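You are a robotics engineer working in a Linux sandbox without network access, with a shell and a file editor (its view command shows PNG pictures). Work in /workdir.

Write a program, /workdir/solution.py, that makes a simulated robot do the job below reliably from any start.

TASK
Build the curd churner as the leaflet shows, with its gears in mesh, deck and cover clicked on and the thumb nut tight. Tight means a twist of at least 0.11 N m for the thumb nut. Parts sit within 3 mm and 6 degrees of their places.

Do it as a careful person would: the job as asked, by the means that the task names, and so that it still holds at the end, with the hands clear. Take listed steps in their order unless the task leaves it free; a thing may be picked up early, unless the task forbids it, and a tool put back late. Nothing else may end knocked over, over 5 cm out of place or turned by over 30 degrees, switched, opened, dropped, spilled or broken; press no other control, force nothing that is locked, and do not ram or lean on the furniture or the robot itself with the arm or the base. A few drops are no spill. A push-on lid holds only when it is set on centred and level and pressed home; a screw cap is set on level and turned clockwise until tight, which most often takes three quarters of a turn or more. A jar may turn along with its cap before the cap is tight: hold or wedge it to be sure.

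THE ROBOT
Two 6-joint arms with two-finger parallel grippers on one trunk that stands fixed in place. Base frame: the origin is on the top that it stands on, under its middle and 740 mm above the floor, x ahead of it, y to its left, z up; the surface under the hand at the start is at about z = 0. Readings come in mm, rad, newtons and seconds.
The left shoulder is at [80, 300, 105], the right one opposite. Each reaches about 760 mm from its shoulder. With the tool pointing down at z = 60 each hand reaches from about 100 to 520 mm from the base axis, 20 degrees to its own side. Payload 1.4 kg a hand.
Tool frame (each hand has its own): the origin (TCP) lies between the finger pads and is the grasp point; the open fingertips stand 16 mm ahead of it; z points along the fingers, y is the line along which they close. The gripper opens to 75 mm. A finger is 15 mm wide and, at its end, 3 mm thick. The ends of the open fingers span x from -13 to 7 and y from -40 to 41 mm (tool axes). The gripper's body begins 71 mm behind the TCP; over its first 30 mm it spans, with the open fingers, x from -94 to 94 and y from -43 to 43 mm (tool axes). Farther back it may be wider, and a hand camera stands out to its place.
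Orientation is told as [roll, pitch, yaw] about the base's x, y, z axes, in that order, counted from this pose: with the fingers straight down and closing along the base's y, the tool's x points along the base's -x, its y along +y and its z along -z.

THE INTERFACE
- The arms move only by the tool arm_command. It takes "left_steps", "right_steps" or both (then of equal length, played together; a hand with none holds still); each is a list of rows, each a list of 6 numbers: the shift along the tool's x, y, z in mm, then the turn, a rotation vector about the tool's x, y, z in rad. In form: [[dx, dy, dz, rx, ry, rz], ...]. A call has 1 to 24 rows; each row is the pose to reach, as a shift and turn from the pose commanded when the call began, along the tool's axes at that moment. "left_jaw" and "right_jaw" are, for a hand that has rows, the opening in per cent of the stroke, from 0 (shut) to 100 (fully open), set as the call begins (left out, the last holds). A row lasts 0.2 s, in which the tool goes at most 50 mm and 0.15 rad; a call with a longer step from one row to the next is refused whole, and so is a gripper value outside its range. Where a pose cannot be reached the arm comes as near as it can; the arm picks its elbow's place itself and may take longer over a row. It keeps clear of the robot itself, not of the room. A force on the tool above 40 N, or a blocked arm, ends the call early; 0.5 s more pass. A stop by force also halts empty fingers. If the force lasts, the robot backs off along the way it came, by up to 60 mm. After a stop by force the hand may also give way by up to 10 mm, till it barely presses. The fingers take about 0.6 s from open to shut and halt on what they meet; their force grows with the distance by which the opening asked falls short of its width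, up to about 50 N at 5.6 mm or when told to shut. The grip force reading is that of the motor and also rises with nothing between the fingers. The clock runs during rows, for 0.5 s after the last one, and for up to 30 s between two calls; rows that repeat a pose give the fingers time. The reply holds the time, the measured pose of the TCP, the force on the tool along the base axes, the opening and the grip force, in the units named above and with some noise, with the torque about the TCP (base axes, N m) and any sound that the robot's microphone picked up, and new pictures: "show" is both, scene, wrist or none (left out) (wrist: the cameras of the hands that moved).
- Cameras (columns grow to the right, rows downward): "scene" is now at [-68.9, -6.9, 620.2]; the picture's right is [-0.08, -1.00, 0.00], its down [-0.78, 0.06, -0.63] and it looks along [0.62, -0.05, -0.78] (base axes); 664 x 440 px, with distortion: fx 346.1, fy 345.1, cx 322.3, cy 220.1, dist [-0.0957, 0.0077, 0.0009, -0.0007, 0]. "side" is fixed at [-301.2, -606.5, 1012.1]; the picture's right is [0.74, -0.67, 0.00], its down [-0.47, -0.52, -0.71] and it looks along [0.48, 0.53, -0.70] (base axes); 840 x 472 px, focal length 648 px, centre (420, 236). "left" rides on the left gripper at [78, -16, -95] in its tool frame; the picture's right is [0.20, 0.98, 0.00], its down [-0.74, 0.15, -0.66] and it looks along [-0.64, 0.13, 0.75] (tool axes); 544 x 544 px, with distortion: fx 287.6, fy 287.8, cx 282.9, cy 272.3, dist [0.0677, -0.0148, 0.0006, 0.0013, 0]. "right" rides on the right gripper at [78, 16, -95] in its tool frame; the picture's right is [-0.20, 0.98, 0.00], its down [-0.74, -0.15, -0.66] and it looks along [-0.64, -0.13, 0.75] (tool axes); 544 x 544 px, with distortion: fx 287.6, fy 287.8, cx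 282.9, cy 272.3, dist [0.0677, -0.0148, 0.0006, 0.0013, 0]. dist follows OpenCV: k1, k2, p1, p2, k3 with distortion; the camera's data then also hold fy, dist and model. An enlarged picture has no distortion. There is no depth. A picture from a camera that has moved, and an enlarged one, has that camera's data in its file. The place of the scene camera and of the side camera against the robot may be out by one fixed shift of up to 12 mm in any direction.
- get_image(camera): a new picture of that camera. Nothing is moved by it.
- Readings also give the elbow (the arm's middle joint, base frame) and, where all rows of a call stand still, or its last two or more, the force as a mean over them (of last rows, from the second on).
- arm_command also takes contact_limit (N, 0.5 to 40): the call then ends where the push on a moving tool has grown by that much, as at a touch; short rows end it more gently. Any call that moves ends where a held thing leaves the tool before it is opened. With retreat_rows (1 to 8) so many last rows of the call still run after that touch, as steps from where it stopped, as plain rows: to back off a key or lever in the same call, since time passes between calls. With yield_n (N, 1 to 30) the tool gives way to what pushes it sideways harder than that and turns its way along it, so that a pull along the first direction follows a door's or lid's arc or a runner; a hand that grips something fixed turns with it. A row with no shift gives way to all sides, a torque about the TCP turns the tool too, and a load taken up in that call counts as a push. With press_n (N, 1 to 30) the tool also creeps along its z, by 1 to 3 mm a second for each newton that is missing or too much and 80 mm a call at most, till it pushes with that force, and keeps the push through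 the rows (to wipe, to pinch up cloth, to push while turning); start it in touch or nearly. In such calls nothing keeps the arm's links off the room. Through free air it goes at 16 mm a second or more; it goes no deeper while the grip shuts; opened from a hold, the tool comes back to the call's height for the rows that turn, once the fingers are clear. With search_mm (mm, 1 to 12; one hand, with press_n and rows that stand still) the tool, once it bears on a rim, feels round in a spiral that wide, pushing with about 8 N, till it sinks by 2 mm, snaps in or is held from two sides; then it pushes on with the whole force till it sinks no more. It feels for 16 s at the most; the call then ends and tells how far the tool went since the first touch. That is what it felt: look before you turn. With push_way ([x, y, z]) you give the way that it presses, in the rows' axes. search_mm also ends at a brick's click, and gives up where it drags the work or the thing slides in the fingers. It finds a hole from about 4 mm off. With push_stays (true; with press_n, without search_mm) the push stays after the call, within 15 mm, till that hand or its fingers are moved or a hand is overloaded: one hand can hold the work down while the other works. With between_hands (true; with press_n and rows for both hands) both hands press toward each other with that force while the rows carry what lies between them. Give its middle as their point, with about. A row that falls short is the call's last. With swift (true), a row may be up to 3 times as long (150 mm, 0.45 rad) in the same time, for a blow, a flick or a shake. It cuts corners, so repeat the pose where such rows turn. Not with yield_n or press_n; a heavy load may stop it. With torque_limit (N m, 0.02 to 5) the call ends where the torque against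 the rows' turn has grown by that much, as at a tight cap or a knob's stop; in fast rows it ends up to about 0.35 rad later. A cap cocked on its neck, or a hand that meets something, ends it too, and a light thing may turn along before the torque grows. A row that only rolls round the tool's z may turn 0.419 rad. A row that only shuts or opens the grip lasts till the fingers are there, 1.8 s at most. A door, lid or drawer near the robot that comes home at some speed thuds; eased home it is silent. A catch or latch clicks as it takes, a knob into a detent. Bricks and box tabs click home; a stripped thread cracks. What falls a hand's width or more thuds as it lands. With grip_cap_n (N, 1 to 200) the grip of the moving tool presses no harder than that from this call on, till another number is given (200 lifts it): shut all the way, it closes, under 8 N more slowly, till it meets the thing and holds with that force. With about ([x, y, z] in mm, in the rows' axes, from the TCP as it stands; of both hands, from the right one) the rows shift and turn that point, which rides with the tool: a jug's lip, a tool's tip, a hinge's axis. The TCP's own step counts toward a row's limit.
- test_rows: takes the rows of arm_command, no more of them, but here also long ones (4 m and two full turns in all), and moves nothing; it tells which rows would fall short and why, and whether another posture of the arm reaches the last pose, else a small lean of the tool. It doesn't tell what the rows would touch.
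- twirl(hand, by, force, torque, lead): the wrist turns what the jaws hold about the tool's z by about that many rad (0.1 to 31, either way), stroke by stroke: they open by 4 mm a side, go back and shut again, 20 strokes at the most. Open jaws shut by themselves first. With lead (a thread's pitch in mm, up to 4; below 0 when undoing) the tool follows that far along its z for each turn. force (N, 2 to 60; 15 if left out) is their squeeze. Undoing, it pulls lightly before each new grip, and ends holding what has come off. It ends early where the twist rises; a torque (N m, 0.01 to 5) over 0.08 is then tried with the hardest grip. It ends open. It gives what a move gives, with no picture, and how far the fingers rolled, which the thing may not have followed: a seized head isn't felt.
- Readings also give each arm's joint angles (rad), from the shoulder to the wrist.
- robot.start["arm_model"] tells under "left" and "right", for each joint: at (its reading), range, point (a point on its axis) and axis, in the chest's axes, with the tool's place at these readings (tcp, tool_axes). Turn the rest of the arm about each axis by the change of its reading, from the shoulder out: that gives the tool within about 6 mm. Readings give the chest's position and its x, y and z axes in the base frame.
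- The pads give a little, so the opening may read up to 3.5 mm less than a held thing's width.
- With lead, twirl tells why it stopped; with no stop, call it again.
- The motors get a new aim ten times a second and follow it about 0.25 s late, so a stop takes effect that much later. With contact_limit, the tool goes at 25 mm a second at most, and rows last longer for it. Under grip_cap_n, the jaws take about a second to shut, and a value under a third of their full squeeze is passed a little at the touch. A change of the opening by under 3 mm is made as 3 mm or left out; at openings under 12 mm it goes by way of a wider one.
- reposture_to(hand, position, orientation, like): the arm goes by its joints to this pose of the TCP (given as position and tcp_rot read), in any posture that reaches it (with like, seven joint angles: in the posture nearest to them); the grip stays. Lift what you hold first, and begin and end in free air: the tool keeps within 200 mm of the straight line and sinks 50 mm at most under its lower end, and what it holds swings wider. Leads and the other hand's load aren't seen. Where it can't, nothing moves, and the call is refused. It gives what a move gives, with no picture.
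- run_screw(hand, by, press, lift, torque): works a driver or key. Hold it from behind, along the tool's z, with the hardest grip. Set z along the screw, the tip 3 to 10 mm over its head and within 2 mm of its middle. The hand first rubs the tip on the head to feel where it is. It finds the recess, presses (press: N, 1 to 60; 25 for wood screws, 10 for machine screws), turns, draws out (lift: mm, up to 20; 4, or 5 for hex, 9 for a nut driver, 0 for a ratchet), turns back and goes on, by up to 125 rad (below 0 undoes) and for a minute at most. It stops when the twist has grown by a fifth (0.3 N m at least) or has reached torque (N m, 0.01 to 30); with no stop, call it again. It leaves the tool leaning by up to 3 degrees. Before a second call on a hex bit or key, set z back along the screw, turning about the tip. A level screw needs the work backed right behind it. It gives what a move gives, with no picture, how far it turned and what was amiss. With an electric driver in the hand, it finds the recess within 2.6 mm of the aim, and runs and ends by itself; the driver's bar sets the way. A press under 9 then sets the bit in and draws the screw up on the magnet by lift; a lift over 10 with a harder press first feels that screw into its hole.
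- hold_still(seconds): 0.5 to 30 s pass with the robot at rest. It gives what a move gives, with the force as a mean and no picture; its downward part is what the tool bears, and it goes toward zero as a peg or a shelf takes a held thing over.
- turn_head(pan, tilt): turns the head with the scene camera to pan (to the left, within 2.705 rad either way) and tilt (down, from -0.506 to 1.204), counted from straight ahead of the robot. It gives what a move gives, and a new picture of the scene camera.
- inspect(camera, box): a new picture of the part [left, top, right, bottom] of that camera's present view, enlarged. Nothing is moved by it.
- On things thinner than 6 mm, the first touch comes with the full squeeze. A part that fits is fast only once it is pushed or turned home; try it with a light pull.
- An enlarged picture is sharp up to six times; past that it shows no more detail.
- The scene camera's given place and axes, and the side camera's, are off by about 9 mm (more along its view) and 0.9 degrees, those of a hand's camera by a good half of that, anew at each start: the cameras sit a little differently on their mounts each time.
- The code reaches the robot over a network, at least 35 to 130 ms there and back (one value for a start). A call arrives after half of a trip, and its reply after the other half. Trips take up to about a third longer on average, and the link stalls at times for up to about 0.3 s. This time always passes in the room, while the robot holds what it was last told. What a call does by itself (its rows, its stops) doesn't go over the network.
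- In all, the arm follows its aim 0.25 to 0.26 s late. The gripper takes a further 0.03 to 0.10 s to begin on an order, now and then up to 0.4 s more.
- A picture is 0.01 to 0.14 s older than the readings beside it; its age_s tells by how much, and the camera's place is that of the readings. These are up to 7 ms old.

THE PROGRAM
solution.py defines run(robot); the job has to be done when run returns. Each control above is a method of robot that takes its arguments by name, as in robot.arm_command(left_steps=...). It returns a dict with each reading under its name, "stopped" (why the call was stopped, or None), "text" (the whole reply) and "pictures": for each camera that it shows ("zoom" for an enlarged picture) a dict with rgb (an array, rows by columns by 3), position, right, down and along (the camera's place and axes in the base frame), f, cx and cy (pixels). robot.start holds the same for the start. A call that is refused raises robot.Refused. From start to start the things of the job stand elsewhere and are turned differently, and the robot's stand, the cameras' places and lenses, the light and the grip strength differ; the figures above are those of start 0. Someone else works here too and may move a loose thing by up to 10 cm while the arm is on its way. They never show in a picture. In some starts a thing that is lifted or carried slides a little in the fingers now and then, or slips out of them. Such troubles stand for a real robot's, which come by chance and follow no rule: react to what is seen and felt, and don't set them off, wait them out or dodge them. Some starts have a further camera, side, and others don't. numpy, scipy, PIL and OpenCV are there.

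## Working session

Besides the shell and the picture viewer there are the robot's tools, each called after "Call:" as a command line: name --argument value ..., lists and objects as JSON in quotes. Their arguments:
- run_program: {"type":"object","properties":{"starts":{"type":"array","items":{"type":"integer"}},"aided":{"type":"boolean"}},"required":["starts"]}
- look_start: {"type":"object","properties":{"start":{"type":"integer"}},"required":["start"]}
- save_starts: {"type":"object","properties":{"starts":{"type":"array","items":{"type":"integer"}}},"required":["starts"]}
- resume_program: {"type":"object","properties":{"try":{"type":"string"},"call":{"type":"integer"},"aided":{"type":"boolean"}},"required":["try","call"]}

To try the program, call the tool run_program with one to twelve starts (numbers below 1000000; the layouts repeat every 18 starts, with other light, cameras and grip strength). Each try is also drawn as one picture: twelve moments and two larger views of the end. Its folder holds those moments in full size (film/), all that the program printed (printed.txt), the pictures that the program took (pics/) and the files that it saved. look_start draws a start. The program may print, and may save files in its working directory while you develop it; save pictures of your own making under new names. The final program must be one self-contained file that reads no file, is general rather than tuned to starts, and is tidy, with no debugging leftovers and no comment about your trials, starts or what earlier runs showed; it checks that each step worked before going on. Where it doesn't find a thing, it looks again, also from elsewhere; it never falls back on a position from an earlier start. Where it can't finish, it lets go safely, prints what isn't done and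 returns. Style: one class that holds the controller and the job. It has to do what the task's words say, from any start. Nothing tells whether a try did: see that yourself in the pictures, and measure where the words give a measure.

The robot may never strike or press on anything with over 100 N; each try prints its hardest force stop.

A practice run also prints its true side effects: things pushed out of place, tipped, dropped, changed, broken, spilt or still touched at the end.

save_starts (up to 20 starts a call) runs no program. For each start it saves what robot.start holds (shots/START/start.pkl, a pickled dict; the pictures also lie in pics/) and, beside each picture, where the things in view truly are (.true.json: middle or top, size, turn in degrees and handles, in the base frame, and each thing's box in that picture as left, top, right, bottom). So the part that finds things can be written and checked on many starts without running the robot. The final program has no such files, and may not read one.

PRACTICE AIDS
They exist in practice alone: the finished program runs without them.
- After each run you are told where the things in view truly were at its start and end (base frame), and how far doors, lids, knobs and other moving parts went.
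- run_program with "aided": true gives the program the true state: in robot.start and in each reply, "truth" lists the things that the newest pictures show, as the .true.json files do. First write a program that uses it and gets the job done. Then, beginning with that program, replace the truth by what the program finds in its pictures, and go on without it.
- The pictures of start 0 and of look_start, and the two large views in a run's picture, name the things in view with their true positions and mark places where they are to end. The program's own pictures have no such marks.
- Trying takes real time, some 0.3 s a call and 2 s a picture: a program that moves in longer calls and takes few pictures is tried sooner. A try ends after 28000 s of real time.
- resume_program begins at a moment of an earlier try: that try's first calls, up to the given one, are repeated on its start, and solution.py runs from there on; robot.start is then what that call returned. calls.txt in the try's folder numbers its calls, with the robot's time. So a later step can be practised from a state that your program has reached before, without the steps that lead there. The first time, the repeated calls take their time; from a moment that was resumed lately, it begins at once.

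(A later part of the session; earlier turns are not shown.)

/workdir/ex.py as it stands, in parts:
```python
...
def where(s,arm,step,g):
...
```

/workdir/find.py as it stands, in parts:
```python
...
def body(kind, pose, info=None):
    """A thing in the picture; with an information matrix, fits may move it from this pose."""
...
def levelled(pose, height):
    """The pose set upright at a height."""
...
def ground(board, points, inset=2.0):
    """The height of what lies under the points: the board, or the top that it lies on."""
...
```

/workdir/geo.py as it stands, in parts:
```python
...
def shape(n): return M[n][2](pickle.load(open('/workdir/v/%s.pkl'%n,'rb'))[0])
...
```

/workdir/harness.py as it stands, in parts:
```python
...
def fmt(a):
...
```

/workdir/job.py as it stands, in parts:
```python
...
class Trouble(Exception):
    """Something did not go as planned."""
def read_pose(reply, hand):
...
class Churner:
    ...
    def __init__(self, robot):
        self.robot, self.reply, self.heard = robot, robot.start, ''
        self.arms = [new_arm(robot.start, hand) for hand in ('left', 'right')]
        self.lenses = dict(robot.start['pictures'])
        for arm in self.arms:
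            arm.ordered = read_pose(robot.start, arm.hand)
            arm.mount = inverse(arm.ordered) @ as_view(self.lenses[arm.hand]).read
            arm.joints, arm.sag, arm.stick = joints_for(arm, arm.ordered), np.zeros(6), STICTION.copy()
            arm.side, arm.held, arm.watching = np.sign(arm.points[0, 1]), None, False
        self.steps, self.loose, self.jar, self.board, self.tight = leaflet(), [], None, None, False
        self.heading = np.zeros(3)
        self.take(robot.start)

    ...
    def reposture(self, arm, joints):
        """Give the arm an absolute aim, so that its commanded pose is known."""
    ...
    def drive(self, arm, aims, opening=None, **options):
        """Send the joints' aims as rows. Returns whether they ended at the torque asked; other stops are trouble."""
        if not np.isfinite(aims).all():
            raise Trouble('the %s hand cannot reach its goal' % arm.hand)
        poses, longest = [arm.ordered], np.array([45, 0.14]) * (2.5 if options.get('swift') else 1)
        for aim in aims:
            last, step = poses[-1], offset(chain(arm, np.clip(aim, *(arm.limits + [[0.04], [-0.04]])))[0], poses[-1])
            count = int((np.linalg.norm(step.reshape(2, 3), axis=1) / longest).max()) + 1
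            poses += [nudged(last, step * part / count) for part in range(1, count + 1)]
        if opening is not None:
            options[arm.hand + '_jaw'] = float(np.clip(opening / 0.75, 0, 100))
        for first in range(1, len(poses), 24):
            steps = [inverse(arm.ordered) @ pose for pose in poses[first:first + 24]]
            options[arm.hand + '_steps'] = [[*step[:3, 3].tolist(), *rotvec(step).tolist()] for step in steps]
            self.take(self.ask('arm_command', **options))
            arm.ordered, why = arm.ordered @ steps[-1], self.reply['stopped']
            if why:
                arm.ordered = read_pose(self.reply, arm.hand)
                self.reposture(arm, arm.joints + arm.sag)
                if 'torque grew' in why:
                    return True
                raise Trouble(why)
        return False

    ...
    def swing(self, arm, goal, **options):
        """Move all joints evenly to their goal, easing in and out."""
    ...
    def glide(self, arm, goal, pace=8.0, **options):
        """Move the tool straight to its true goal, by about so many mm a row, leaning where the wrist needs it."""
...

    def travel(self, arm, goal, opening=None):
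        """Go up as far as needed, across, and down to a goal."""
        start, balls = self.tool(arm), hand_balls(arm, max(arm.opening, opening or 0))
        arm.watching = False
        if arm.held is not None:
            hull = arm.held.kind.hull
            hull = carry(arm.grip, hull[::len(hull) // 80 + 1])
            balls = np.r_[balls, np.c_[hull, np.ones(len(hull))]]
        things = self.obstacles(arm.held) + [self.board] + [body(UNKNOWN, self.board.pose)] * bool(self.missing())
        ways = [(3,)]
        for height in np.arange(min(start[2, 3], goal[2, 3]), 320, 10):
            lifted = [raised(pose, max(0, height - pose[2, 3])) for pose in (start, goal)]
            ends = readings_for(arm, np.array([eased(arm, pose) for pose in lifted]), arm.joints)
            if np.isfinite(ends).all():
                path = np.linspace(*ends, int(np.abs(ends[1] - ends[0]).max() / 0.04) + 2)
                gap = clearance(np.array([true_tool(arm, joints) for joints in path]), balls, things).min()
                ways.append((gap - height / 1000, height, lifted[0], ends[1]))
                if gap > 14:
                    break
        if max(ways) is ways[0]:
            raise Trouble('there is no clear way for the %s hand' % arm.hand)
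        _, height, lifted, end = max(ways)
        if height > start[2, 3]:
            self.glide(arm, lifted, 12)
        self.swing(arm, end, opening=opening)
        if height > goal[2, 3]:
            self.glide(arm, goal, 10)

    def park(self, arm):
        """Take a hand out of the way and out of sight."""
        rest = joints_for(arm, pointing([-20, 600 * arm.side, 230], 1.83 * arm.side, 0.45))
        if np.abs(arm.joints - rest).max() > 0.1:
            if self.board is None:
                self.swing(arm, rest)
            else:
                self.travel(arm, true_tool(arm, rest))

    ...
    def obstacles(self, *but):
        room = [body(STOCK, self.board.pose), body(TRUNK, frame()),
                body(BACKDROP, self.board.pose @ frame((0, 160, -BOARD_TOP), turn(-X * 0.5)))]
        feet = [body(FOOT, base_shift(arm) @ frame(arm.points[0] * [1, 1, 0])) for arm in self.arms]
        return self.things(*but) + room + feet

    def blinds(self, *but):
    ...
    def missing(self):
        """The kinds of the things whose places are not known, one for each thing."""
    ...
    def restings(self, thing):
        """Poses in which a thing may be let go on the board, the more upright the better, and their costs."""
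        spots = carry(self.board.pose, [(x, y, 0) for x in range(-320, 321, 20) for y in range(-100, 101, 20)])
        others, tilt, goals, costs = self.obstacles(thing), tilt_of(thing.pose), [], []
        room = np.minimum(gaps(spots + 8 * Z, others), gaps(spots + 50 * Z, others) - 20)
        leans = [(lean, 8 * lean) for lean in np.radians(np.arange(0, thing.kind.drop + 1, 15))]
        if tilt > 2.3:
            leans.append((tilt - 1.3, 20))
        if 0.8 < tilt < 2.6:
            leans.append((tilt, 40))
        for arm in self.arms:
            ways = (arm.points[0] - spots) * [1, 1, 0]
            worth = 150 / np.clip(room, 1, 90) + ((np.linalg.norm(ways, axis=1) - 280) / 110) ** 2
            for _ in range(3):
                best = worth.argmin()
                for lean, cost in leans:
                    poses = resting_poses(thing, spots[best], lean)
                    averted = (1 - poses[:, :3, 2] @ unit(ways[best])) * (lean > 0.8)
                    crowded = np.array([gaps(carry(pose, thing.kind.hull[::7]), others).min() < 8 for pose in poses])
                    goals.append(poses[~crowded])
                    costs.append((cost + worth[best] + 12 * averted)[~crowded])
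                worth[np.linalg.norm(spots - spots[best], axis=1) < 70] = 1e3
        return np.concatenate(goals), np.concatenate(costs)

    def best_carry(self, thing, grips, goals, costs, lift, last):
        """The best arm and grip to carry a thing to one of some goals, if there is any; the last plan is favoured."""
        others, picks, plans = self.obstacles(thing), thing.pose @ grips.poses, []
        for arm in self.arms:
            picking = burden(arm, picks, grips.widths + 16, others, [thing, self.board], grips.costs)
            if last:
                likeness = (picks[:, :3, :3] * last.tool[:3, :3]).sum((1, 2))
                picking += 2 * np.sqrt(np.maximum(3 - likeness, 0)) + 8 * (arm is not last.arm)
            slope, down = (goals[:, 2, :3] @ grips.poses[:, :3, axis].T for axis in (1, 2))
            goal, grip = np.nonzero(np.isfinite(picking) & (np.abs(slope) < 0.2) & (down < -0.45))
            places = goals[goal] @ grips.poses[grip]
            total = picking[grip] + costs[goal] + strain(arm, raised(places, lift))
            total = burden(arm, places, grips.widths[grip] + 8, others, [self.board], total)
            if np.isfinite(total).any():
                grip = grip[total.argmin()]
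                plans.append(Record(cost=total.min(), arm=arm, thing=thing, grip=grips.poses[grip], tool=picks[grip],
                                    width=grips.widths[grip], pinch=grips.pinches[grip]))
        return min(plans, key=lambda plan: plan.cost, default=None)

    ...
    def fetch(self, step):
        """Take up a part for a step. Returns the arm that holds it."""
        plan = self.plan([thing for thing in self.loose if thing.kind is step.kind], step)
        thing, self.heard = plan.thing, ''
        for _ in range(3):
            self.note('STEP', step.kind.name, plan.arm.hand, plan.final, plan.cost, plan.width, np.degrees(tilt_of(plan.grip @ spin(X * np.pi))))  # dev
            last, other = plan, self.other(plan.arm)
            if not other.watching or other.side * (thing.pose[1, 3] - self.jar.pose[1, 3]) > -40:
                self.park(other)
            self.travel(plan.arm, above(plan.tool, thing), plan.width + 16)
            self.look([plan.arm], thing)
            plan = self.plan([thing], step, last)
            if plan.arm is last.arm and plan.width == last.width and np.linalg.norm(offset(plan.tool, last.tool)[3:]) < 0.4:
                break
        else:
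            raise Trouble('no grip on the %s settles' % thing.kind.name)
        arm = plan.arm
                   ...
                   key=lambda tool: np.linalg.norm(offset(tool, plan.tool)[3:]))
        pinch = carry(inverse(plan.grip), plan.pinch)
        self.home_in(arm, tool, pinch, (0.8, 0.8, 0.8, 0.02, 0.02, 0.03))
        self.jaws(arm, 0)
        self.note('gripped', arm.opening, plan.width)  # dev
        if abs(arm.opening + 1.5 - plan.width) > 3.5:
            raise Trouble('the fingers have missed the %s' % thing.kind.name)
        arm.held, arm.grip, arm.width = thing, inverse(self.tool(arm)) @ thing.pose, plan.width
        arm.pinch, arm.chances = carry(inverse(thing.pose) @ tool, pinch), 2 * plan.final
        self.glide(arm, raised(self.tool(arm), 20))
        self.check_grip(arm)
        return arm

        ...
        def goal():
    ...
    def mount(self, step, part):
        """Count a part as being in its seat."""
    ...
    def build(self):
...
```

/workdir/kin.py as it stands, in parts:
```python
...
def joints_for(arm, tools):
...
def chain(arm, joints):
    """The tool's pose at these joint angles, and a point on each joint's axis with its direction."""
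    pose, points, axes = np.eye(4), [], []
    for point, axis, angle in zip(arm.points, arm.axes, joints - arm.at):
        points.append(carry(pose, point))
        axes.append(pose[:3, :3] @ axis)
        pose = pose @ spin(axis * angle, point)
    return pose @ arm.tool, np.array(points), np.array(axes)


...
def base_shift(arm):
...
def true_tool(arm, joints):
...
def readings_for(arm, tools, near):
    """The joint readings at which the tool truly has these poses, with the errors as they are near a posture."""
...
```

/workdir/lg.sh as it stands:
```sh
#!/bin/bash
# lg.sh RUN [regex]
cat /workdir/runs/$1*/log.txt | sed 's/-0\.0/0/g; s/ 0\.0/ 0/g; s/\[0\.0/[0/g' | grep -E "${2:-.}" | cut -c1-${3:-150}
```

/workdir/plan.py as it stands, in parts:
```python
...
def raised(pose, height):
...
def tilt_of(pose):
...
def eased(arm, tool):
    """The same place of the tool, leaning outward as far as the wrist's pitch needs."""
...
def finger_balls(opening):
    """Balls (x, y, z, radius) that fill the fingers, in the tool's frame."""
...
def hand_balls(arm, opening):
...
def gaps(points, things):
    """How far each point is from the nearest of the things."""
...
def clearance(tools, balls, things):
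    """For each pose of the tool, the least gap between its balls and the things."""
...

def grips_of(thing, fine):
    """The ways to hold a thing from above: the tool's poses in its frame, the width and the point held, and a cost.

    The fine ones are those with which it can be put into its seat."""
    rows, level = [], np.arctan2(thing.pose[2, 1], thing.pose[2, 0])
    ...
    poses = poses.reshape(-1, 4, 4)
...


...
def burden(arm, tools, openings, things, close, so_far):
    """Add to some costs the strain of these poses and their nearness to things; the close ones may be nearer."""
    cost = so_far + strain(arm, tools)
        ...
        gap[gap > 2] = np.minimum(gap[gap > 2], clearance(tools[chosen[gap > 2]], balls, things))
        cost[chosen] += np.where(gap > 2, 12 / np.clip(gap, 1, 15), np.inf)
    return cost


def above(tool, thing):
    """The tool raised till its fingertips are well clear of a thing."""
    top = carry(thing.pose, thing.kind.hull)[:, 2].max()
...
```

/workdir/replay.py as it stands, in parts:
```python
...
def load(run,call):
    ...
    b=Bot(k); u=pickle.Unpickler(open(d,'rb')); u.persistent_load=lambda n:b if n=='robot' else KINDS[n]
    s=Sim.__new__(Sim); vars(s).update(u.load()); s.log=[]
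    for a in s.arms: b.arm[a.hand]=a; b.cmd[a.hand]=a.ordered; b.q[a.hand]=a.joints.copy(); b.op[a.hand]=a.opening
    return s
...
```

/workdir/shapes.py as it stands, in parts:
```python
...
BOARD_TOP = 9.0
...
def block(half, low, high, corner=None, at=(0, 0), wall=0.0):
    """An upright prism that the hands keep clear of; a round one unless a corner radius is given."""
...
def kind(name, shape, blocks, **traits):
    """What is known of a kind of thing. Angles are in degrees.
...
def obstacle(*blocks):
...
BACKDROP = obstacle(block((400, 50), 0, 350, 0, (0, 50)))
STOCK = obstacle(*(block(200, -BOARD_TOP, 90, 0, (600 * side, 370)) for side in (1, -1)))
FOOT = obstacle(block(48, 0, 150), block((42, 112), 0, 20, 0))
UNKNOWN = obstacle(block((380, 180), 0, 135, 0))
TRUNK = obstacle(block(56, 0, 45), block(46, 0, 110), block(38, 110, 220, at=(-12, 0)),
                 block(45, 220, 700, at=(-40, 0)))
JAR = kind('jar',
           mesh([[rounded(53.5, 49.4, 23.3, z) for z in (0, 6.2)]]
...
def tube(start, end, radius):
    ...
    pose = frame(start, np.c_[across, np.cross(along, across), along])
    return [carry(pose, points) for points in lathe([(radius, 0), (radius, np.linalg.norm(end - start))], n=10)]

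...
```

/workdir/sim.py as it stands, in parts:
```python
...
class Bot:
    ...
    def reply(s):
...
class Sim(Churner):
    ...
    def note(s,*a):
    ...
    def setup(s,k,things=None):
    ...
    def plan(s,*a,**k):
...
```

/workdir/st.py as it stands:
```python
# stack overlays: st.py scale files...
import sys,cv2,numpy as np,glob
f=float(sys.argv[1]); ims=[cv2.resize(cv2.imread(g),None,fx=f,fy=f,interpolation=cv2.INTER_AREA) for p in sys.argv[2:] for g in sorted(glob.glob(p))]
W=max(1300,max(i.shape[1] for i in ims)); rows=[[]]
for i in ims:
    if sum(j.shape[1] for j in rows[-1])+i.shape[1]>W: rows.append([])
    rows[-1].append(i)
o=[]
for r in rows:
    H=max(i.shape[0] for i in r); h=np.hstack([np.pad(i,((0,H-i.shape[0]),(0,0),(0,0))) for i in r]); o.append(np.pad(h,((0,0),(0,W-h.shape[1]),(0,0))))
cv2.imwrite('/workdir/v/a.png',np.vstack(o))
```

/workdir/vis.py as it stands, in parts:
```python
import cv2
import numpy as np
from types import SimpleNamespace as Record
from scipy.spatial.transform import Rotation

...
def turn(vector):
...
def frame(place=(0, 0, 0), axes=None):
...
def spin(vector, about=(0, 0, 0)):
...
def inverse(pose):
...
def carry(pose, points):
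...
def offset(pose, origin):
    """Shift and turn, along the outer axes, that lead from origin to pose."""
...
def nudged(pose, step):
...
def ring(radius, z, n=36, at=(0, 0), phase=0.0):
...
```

```bash
cd /workdir && python - <<'EOF'
def edit(fn,pairs):
    s=open(fn).read()
    for a,b in pairs:
        assert s.count(a)==1,(fn,a,s.count(a)); s=s.replace(a,b)
    open(fn,'w').write(s)
open('ed.py','w').write('''def edit(fn,*pairs):
    s=open('/workdir/'+fn).read()
    for a,b in zip(pairs[::2],pairs[1::2]):
        assert s.count(a)==1,(fn,a,s.count(a)); s=s.replace(a,b)
    open('/workdir/'+fn,'w').write(s)
''')
edit('kin.py',[('''    """The tool's pose at these joint angles, and a point on each joint's axis with its direction."""
    pose, points, axes = np.eye(4), [], []
    for point, axis, angle in zip(arm.points, arm.axes, joints - arm.at):
        points.append(carry(pose, point))
        axes.append(pose[:3, :3] @ axis)
        pose = pose @ spin(axis * angle, point)
''','''    """The tool's pose at some joint angles, and a point on each joint's axis with its direction."""
    pose, points, axes = np.broadcast_to(np.eye(4), (*joints.shape[:-1], 4, 4)), [], []
    for point, (x, y, z), angle in zip(arm.points, arm.axes, (joints - arm.at).T[..., None, None]):
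        points.append(pose[..., :3, :3] @ point + pose[..., :3, 3])
        axes.append(pose[..., :3, :3] @ [x, y, z])
        screw = np.array([[0, -z, y], [z, 0, -x], [-y, x, 0], [0, 0, 0]]) @ np.c_[np.eye(3), -point]
        pose = pose @ (np.eye(4) + np.sin(angle) * screw + (1 - np.cos(angle)) * (screw @ screw))
''')])
edit('shapes.py',[('''FOOT = obstacle(block(48, 0, 150), block((42, 112), 0, 20, 0))
''',''),('''TRUNK = obstacle(block(56, 0, 45), block(46, 0, 110), block(38, 110, 220, at=(-12, 0)),
                 block(45, 220, 700, at=(-40, 0)))
''','')])
edit('plan.py',[('''def grips_of(thing, fine):''','''def skin(kind):
    """Points all over the surface of a kind of thing."""
    low, high = kind.hull.min(0), kind.hull.max(0)
    points = np.stack(np.meshgrid(*map(np.linspace, low, high, ((high - low) // 8).astype(int) + 2)), -1).reshape(-1, 3)
    return points[np.abs(gaps(points, [body(kind, frame())]) + 1) < 5]


def self_gap(arm, joints, opening, load=np.zeros((0, 3))):
    """For each set of joint angles, how far the hand and its load stay outside the room that the robot keeps free
    around its trunk, the feet of its arms and their upper links."""
    balls = np.array([(1, opening / 2 + 1.5, 6, -8), (-28, opening / 2, -27, 5), (-77, 44, -60, 5), (-11, 42, -57, 8),
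                      (-90, 17, -113, 6), (-39, 18, -113, 18), (19, 8, -108, 0)])
    balls = np.r_[balls, balls * [1, -1, 1, 1], [[*arm.mount[:3, 3] * [1, 1.25, 1] + [2, 0, -25], 0]],
                  np.c_[load, np.full(len(load), -20)]]
    tools, points, _ = chain(arm, joints)
    centres = balls[:, :3] @ tools[:, :3, :3].transpose(0, 2, 1) + tools[:, None, :3, 3]
    own, other = arm.points[0] * [1, 1, 0], arm.points[0] * [1, -1, 0]
    rods = [(points[1][:, None], points[2][:, None], 62), (other + 105 * Z, other + 370 * Z, 66),
            (np.array([21, 0, 24]), np.array([-77, 0, 300]), 42), (0 * Z, Z, 82)]
    for foot in (own, other):
        rods += [(foot + [3, -78, 37], foot + [3, 78, 37], 51), (foot, foot + 150 * Z, 53)]
    least = np.inf
    for start, end, radius in rods:
        way, away = end - start, centres - start
        along = np.clip((away * way).sum(-1) / (way * way).sum(-1), 0, 1)
        least = np.minimum(least, np.linalg.norm(away - along[..., None] * way, axis=-1) - radius)
    return (least - balls[:, 3]).min(1)


def aloft(arm, tool, height, opening, room):
    """The tool raised to a height, and moved aside as far as it needs to have so much room from the robot."""
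    tool = raised(tool, max(0, height - tool[2, 3]))
    for distance in range(0, 161, 20):
        tools = np.array([eased(arm, frame(shift) @ tool) for shift in ring(distance, 0, 8 if distance else 1)])
        rooms = np.nan_to_num(self_gap(arm, readings_for(arm, tools, arm.joints), opening), nan=-1)
        if rooms.max() > room:
            return tools[rooms.argmax()]
    return tool


def grips_of(thing, fine):'''),
('''        cost[chosen] += np.where(gap > 2, 12 / np.clip(gap, 1, 15), np.inf)
''','''        cost[chosen] += np.where(gap > 2, 12 / np.clip(gap, 1, 15), np.inf)
        chosen = chosen[gap > 2]
        gap = np.minimum(*(self_gap(arm, readings_for(arm, raised(tools[chosen], height), arm.joints), opening)
                           for height in (0, 35)))
        cost[chosen] += np.where(gap > 0, 0.04 * np.maximum(25 - gap, 0) ** 2, np.inf)
'''),
('''    """Add to some costs the strain of these poses and their nearness to things; the close ones may be nearer."""''',
'''    """Add to some costs the strain of these poses and their nearness to the robot and to things; the close things
    may be nearer."""''')])
s=open('job.py').read(); a=s.index('    def travel('); b=s.index('    def park(')
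s=s[:a]+'''    def route(self, arm, start, goal, opening):
        """The lowest clear way between two poses, as the two raised poses between which the joints move evenly."""
        load = carry(arm.grip, skin(arm.held.kind)) if arm.held else np.zeros((0, 3))
        balls = np.r_[hand_balls(arm, opening), finger_balls(opening / 2), finger_balls(0),
                      np.c_[load, np.full(len(load), 2)]]
        things = self.obstacles(arm.held) + [self.board] + [body(UNKNOWN, self.board.pose)] * bool(self.missing())
        best = Record(gap=3, ends=None)
        for room, height in product((8, 35, 70), np.arange(min(start[2, 3], goal[2, 3]), 320, 10)):
            ends = np.array([aloft(arm, pose, height, opening, room) for pose in (start, goal)])
            first, last = readings_for(arm, ends, arm.joints)
            if np.isfinite(last - first).all():
                path = np.linspace(first, last, int(np.abs(last - first).max() / 0.03) + 2)
                tools = [true_tool(arm, joints) for joints in path]
                for pose, step in zip((start, goal), map(offset, ends, (start, goal))):
                    tools += [nudged(pose, step * part) for part in (0.25, 0.5, 0.75) if np.hypot(*step[:2]) > 1]
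                gap = min(clearance(np.array(tools), balls, things).min(), self_gap(arm, path, opening, load).min() + 8)
                if gap > best.gap + 0.1:
                    best = Record(gap=gap, ends=ends)
                if gap > 14:
                    break
        if best.ends is None:
            raise Trouble('there is no clear way for the %s hand' % arm.hand)
        if best.gap < 14: self.note('ROUTE', best.gap)  # dev
        return best.ends

    def travel(self, arm, goal, opening=None):
        """Go up as far as needed, across, and down to a goal."""
        start, arm.watching = self.tool(arm), False
        first, last = self.route(arm, start, goal, max(arm.opening, opening or 0))
        if np.linalg.norm(offset(first, start)[:3]) > 1:
            self.glide(arm, first, 12)
        self.swing(arm, readings_for(arm, last, arm.joints), opening=opening)
        if np.linalg.norm(offset(last, goal)[:3]) > 1:
            self.glide(arm, goal, 10)

'''+s[b:]
open('job.py','w').write(s)
edit('job.py',[('''            if why:
                arm.ordered = read_pose(self.reply, arm.hand)
''','''            if 'out of reach' in self.reply['text']:
                self.note('SHORT', [line for line in self.reply['text'].split('\\n') if 'out of reach' in line][0][-110:])  # dev
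                arm.ordered = read_pose(self.reply, arm.hand)
                self.reposture(arm, joints_for(arm, poses[first - 1]))
                raise Trouble('the %s hand does not get through' % arm.hand)
            if why:
                arm.ordered = read_pose(self.reply, arm.hand)
'''),
('''        room = [body(STOCK, self.board.pose), body(TRUNK, frame()),
                body(BACKDROP, self.board.pose @ frame((0, 160, -BOARD_TOP), turn(-X * 0.5)))]
        feet = [body(FOOT, base_shift(arm) @ frame(arm.points[0] * [1, 1, 0])) for arm in self.arms]
        return self.things(*but) + room + feet
''','''        backdrop = body(BACKDROP, self.board.pose @ frame((0, 160, -BOARD_TOP), turn(-X * 0.5)))
        return self.things(*but) + [body(STOCK, self.board.pose), backdrop]
'''),
('''        self.heading = np.zeros(3)
''','''        self.heading, self.tried = np.zeros(3), []
'''),
('''        room = np.minimum(gaps(spots + 8 * Z, others), gaps(spots + 50 * Z, others) - 20)
''','''        room, points = np.minimum(gaps(spots + 8 * Z, others), gaps(spots + 50 * Z, others) - 20), skin(thing.kind)
'''),
('''carry(pose, thing.kind.hull[::7])''','''carry(pose, points)'''),
('''        """The best arm and grip to carry a thing to one of some goals, if there is any; the last plan is favoured."""''',
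'''        """The best arm and grip to carry a thing to one of some goals, if there is any.

        The last plan is favoured, and those that were tried in vain are shunned."""'''),
('''            if last:
                likeness = (picks[:, :3, :3] * last.tool[:3, :3]).sum((1, 2))
                picking += 2 * np.sqrt(np.maximum(3 - likeness, 0)) + 8 * (arm is not last.arm)
''','''            for tried in self.tried:
                apart = np.linalg.norm((picks - tried.tool) * [0.7, 0.7, 0.7, 0.02], axis=(1, 2))
                if tried is last:
                    picking += 2 * apart + 8 * (arm is not last.arm)
                elif tried.arm is arm:
                    picking += 25 * np.exp(-4 * apart ** 2)
'''),
('''            last, other = plan, self.other(plan.arm)
''','''            last, other = plan, self.other(plan.arm)
            self.tried.append(plan)
'''),
('''        arm.pinch, arm.chances = carry(inverse(thing.pose) @ tool, pinch), 2 * plan.final
''','''        arm.pinch, arm.chances, self.tried = carry(inverse(thing.pose) @ tool, pinch), 2 * plan.final, []
''')])
edit('vis.py',[('import numpy as np\n','import numpy as np\nfrom itertools import product\n')])
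edit('replay.py',[("s.log=[]","s.log=[]; s.tried=[]")])
EOF
grep -n "FOOT\|TRUNK" *.py | cut -c1-80 | head; python sim.py 2 4 10 14 | cut -c1-700
```

```text
job_v1.py:231:        room = [body(STOCK, self.board.pose), body(TRUNK, frame())
job_v1.py:233:        return self.things(*but) + room + [body(FOOT, base_shift(a
job_v35.py:276:        room = [body(STOCK, self.board.pose), body(TRUNK, frame()
job_v35.py:278:        feet = [body(FOOT, base_shift(arm) @ frame(arm.points[0] 
sc.py:18:                ob=[body(FOOT,frame(x.points[0]*[1,1,0])) for x in(d.ar
shapes_v1.py:54:FOOT = obstacle(block(48, 0, 150), block((42, 112), 0, 20, 0))
shapes_v1.py:55:TRUNK = obstacle(block(70, 0, 700, at=(-50, 0)))
The churner is built and its thumb nut is tight.
2 t979 calls 323 cpu 5/16 beater L 2.3 8.2 15 | beater L False 54.7 24.5 126 | SETDOWN [306.3 -122.7 22.0] 91.9 | beater R False 6.7 8.2 48 | SETDOWN [317.8 -90.5 9.0] 0 | beater L 3.2 8.2 10 | deck L 2.3 7.9 15 | small gear L 5.9 15 25 | small gear R 6.1 15 20 | big gear L 3.0 18 15 | cover L 6 29 20 | crank L 5.7 24 20 | thumb nut R 5.0 26 25
The churner is built and its thumb nut is tight.
4 t927 calls 307 cpu 8/19 beater L False 6.1 8.2 60 | SETDOWN [305.1 368.6 9.0] 0 | beater L 2.1 8.2 10 | beater R False 7.7 8.2 60 | SETDOWN [263.7 -131.3 9.0] 0 | beater R 3.4 8.2 20 | deck L 2.2 7.9 10 | small gear L 3.1 15 5 | small gear L 4.5 15 20 | big gear L 2.5 18 15 | cover R 4.6 29 20 | crank L 6.1 24 20 | thumb nut R 3.2 26 15
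The churner is built and its thumb nut is tight.
10 t881 calls 298 cpu 3/13 beater L 2.8 8.2 15 | beater R False 35.8 24.5 48 | SETDOWN [268.5 -140.0 9.0] 0 | beater L 3.7 8.2 15 | deck L 2.4 7.9 15 | small gear L 3.6 15 25 | small gear L 3.7 15 25 | big gear L 4.5 18 15 | cover L 5.0 29 15 | crank L 4.7 18.6 20 | thumb nut R 4.6 26 20
The churner is built and its thumb nut is tight.
14 t979 calls 335 cpu 10/22 beater L 2.4 8.2 15 | beater L False 60.0 24.5 84 | SETDOWN [396.9 391.5 21.3] 90.4 | beater L False 5.7 8.2 48 | SETDOWN [359.4 378.1 9.0] 0 | beater L 2.1 8.2 10 | deck L 2.0 7.9 10 | small gear L 3.5 15 15 | small gear L 5.2 15 20 | big gear L 5.0 18 20 | cover L False 5.6 29 0 | SETDOWN [379.4 378.2 9.0] 0 | cover L 3.8 29 15 | crank L 5.0 18.6 20 | thumb nut R 6.0 26 25
```

```bash
cd /workdir && cat > au.py <<'EOF'
# collision audit of the logic sim, optionally with things moved at random
from sim import *
class Au(Sim):
    def start_audit(s):
        s.ev={}; s.robot.trace=s.trace; s.ctx='-'; s.cur=None
    def trace(s,h,q):
        a=s.arms[h=='right']; T=true_tool(a,q)[None]; op=s.robot.op[h]; ev={}
        if s.ctx=='travel':
            th=s.obstacles(a.held)+[s.board]; ev['hand']=clearance(T,hand_balls(a,op),th)[0]
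            if a.held and s.mid: k=skin(a.held.kind); ev['load']=gaps(carry(T[0]@a.grip,k),th).min()
        t,p,_=chain(a,q); st=[*p[2:4],carry(t,a.wrist)]; L=np.concatenate([np.linspace(u,v,8) for u,v in zip(st,st[1:])])
        ev['link']=gaps(L,s.obstacles(a.held)).min()-45-8; ev['self']=self_gap(a,q[None],op)[0]
        o=s.other(a); to,po,_=chain(o,s.robot.q[o.hand]); so=[*po[1:4],carry(to,o.wrist)]; Lo=np.concatenate([np.linspace(u,v,8) for u,v in zip(so,so[1:])])
        A=np.r_[np.c_[L,np.full(len(L),45)],np.c_[carry(t,hand_balls(a,op)[:,:3]),hand_balls(a,op)[:,3]]]; B=np.r_[np.c_[Lo,np.full(len(Lo),45)],np.c_[carry(to,hand_balls(o,75)[:,:3]),hand_balls(o,75)[:,3]]]
        ev['arms']=(np.linalg.norm(A[:,None,:3]-B[:,:3],axis=2)-A[:,None,3]-B[:,3]).min()-15
        for k,v in ev.items():
            if v<s.ev.get(k,(99,))[0]: s.ev[k]=(v,s.cur,h[0],s.ctx)
    mid=False
    def travel(s,*a,**k): s.ctx='travel'; Sim.travel(s,*a,**k); s.ctx='-'
    def swing(s,*a,**k): s.mid=True; Sim.swing(s,*a,**k); s.mid=False
    def carry_out(s,step): s.cur=step.kind.name; Sim.carry_out(s,step)
    def note(s,*a):
        if a[0] in('STEP','SETDOWN','TROUBLE','ROUTE'): s.log.append(a)
def move(s,rng):
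    for t in s.loose+[s.jar]:
        if rng.random()<(.5 if t is not s.jar else .2) and tilt_of(t.pose)<.05:
            for _ in range(50):
                an=rng.uniform(0,7); p=frame(rng.uniform(40,100)*np.array([np.cos(an),np.sin(an),0]))@t.pose; pts=carry(p,skin(t.kind))
                if gaps(pts,s.obstacles(t)).min()>20 and np.ptp(ground(s.board,pts))==0 and pts[:,0].min()>150:
                    t.pose=levelled(p,ground(s.board,pts[0])); break
if __name__=='__main__':
  import io,contextlib
  for k in map(int,sys.argv[1:]):
    s=Au(Bot(k%18)); s.setup(k%18); s.start_audit()
    if k>=18: move(s,np.random.default_rng(k))
    o=io.StringIO()
    try:
        with contextlib.redirect_stdout(o): s.build()
    except Exception: print(traceback.format_exc()[-500:])
    print(k,'t%.0f'%s.robot.t,'OK' if 'is built' in o.getvalue() else o.getvalue()[-120:],' '.join('%s%s:%.0f'%(a[1][:3],a[2][0].upper(),a[4]) if a[0]=='STEP' else '%s(%s)'%(a[0],fmt(a[1])[:40]) for a in s.log if a[0]!='SETDOWN' and not(a[0]=='STEP' and a[3] and a[4]<10)),'|',' '.join('%s %.0f %s %s %s;'%(n,*v) for n,v in s.ev.items() if v[0]<6),flush=True)
EOF
(python au.py 0 1 2 3 4 5 6 7 8 > /tmp/a1 2>&1 &  python au.py 9 10 11 12 13 14 15 16 17 > /tmp/a2 2>&1; wait); cat /tmp/a1 /tmp/a2 | cut -c1-260
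```

```text
0 t819 OK  | 
1 t785 OK decR:5 | 
2 t979 OK beaL:55 beaR:7 | 
3 t901 OK beaL:11 beaL:51 beaL:6 | 
4 t927 OK beaL:6 beaR:8 | 
5 t792 OK decR:6 | hand -1 beater l travel;
6 t781 OK  | hand 3 small gear r travel;
7 t853 OK beaR:6 | 
8 t801 OK  | hand -1 beater l travel; arms 6 crank l -;
9 t845 OK thuR:5 | hand -1 beater l travel;
10 t881 OK beaR:36 | self 2 beater r -;
11 t820 OK  | 
12 t879 OK craL:8 | 
13 t775 OK  | 
14 t979 OK beaL:60 beaL:6 covL:6 | 
15 t943 OK beaL:69 beaL:45 beaL:6 | self 5 beater l -;
16 t797 OK  | 
17 t834 OK covR:4 craR:22 | 
```

```bash
cd /workdir && sed -i "s/if v<s.ev.get(k,(99,))\[0\]: s.ev\[k\]=(v,s.cur,h\[0\],s.ctx)/if v<s.ev.get(k,(99,))[0]: s.ev[k]=(v,s.cur,h[0],s.ctx+(' mid%d %s op%.0f %s'%(s.mid,fmt(T[0,:3,3]),op,getattr(min(th,key=lambda x:clearance(T,hand_balls(a,op),[x])[0]).kind,'name','')) if k=='hand' else ''))/" au.py && (python au.py 5 8 9 6 20 21 22 25 28 32 33 > /tmp/a1 2>&1 &  python au.py 18 19 23 24 26 27 29 30 31 34 35 > /tmp/a2 2>&1; wait); cat /tmp/a1 /tmp/a2 | cut -c1-260
```

```text
5 t792 OK decR:6 | hand -1 beater l travel mid0 [265.8 83.8 105.8] op7 beater;
8 t801 OK  | hand -1 beater l travel mid0 [238.8 388.2 105.9] op7 beater; arms 6 crank l -;
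9 t845 OK thuR:5 | hand -1 beater l travel mid0 [258.8 23.1 105.7] op7 beater;
6 t781 OK  | hand 3 small gear r travel mid0 [329.0 13.3 137.0] op14 deck;
20 t986 OK beaL:54 beaR:6 | 
21 t905 OK beaL:11 beaL:51 beaL:6 | 
22 t926 OK beaL:5 beaR:8 | 
25 t869 OK beaR:6 | 
28 t877 OK beaR:34 | self 2 beater r -;
32 t986 OK beaL:60 beaL:5 covL:5 | 
33 t872 OK beaL:71 beaL:6 | self 5 beater l -;
18 t830 OK  | 
19 t788 OK decR:5 | 
23 t805 OK decR:6 | 
24 t810 OK  | hand 1 small gear r travel mid0 [330.7 11.1 143.3] op14 deck;
26 t814 OK  | arms 6 crank l -;
27 t842 OK thuR:5 | 
29 t820 OK  | 
30 t915 OK craL:8 | 
31 t800 OK  | 
34 t797 OK  | 
35 t849 OK covR:4 craL:7 | 
```

```bash
cd /workdir && cat > t20.py <<'EOF'
from au import *
for k in (5,8,9,14): print(k,[(n,fmt(p[:3,3])) for n,p in LAY[k][1] if n in('beater','cover')])
EOF
python t20.py
```

```text
5 [('cover', '[418.1 -227.7 9.0]'), ('beater', '[267.1 82.5 9.0]'), ('beater', '[267.1 82.5 9.0]')]
8 [('cover', '[366.8 -142.0 9.0]'), ('beater', '[240.1 389.0 9.0]'), ('beater', '[240.1 388.9 9.0]')]
9 [('cover', '[456.6 -135.1 9.0]'), ('beater', '[259.3 21.9 9.0]'), ('beater', '[259.3 21.9 9.0]')]
14 [('cover', '[479.7 48.8 9.0]'), ('beater', '[189.7 346.6 12.3]'), ('beater', '[234.6 222.6 9.0]')]
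```

```bash
cd /workdir && for s in 59 62; do ./lg.sh 036_start$s 'found beater|TROUBLE' ; done; ./lg.sh 035_start45 'found beater|TROUBLE'; for s in 57 66; do ./lg.sh 036_start$s 'found crank|TROUBLE' ; done;  ./lg.sh 036_start69 'found small|TROUBLE'; python st.py 0.6 runs/036_start59/o00*survey*
```

```text
#19 t24 found beater 0.78 [253.7 101.1 51.0] 02
#19 t24 found beater 0.78 [253.6 101.2 51.0] 02
#88 t195 TROUBLE the beater is not where it was
#105 t222 found beater 0.77 [247.4 279.5 51.0] 01
#19 t24 found beater 0.81 [230.3 403.4 51.0] 01
#19 t24 found beater 0.80 [230.3 403.4 51.0] 01
#85 t190 TROUBLE the beater is not where it was
#101 t214 found beater 0.78 [249.5 111.6 51.0] 01
#19 t24 found beater 0.77 [260.3 414.0 51.0] 00
#19 t24 found beater 0.75 [261.1 22.1 51.0] 00
#19 t24 found crank 0.88 [295.6 250.5 23.5] 01
#142 t294 found crank 0.89 [295.7 250.5 23.5] 01
#448 t717 TROUBLE the crank is not where it was
#462 t736 found crank 0.83 [381.1 225.8 23.5] 00
#19 t24 found crank 0.78 [289.6 452.9 11.3] 87.84
#416 t648 found crank 0.85 [325.4 360.1 23.5] 00
#420 t663 TROUBLE the crank is not where it was
#433 t678 found crank 0.87 [267.7 366.2 23.5] 00
#19 t24 found small gear 0.81 [185.7 -84.7 8.5] 00
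#19 t24 found small gear 0.77 [291.0 -297.0 17.5] 00
#120 t248 found small gear 0.82 [185.7 -84.7 8.5] 00
#120 t248 found small gear 0.76 [291.0 -296.9 17.5] 00
#275 t482 TROUBLE the small gear is not where it was
#292 t513 found small gear 0.81 [176.2 -17.9 8.5] 00
```

View /workdir/v/a.png

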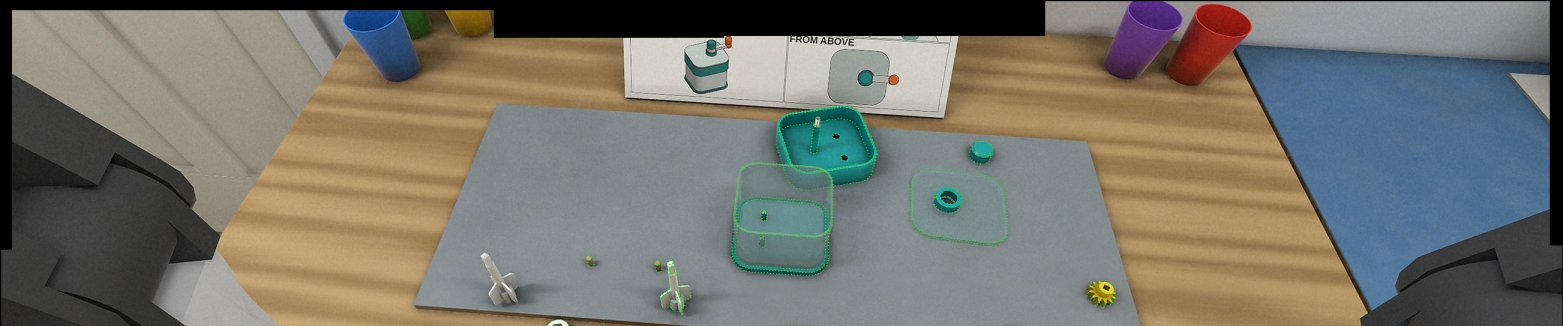

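```bash
cd /workdir; ls; wc -l vis.py kin.py shapes.py find.py plan.py job.py harness.py
```

```text
__pycache__
au.py
ba.py
c1.py
c2.py
c3.py
d1.py
d2.py
d3.py
d4.py
dev.py
ed.py
ex.py
f1.py
f2.py
f3.py
fake.py
find.py
find_v1.py
g1.py
geo.py
harness.py
job.py
job_v1.py
job_v35.py
kin.py
kt.py
lay.pkl
lg.sh
lib.py
lo.sh
pics
plan.py
plan_v1.py
rec.py
replay.py
rp.py
runs
sc.py
sc2.py
sc3.py
sc4.py
shapes.py
shapes_v1.py
shots
sim.py
solution.py
st.py
start0
t1.py
t10.py
t11.py
t12.py
t13.py
t2.py
t20.py
t21.py
t22.py
t3.py
t4.py
t5.py
t6.py
t7.py
t8.py
t9.py
tile.py
v
vis.py
   286 vis.py
   131 kin.py
   140 shapes.py
   261 find.py
   184 plan.py
   947 job.py
    73 harness.py
  2022 total
```

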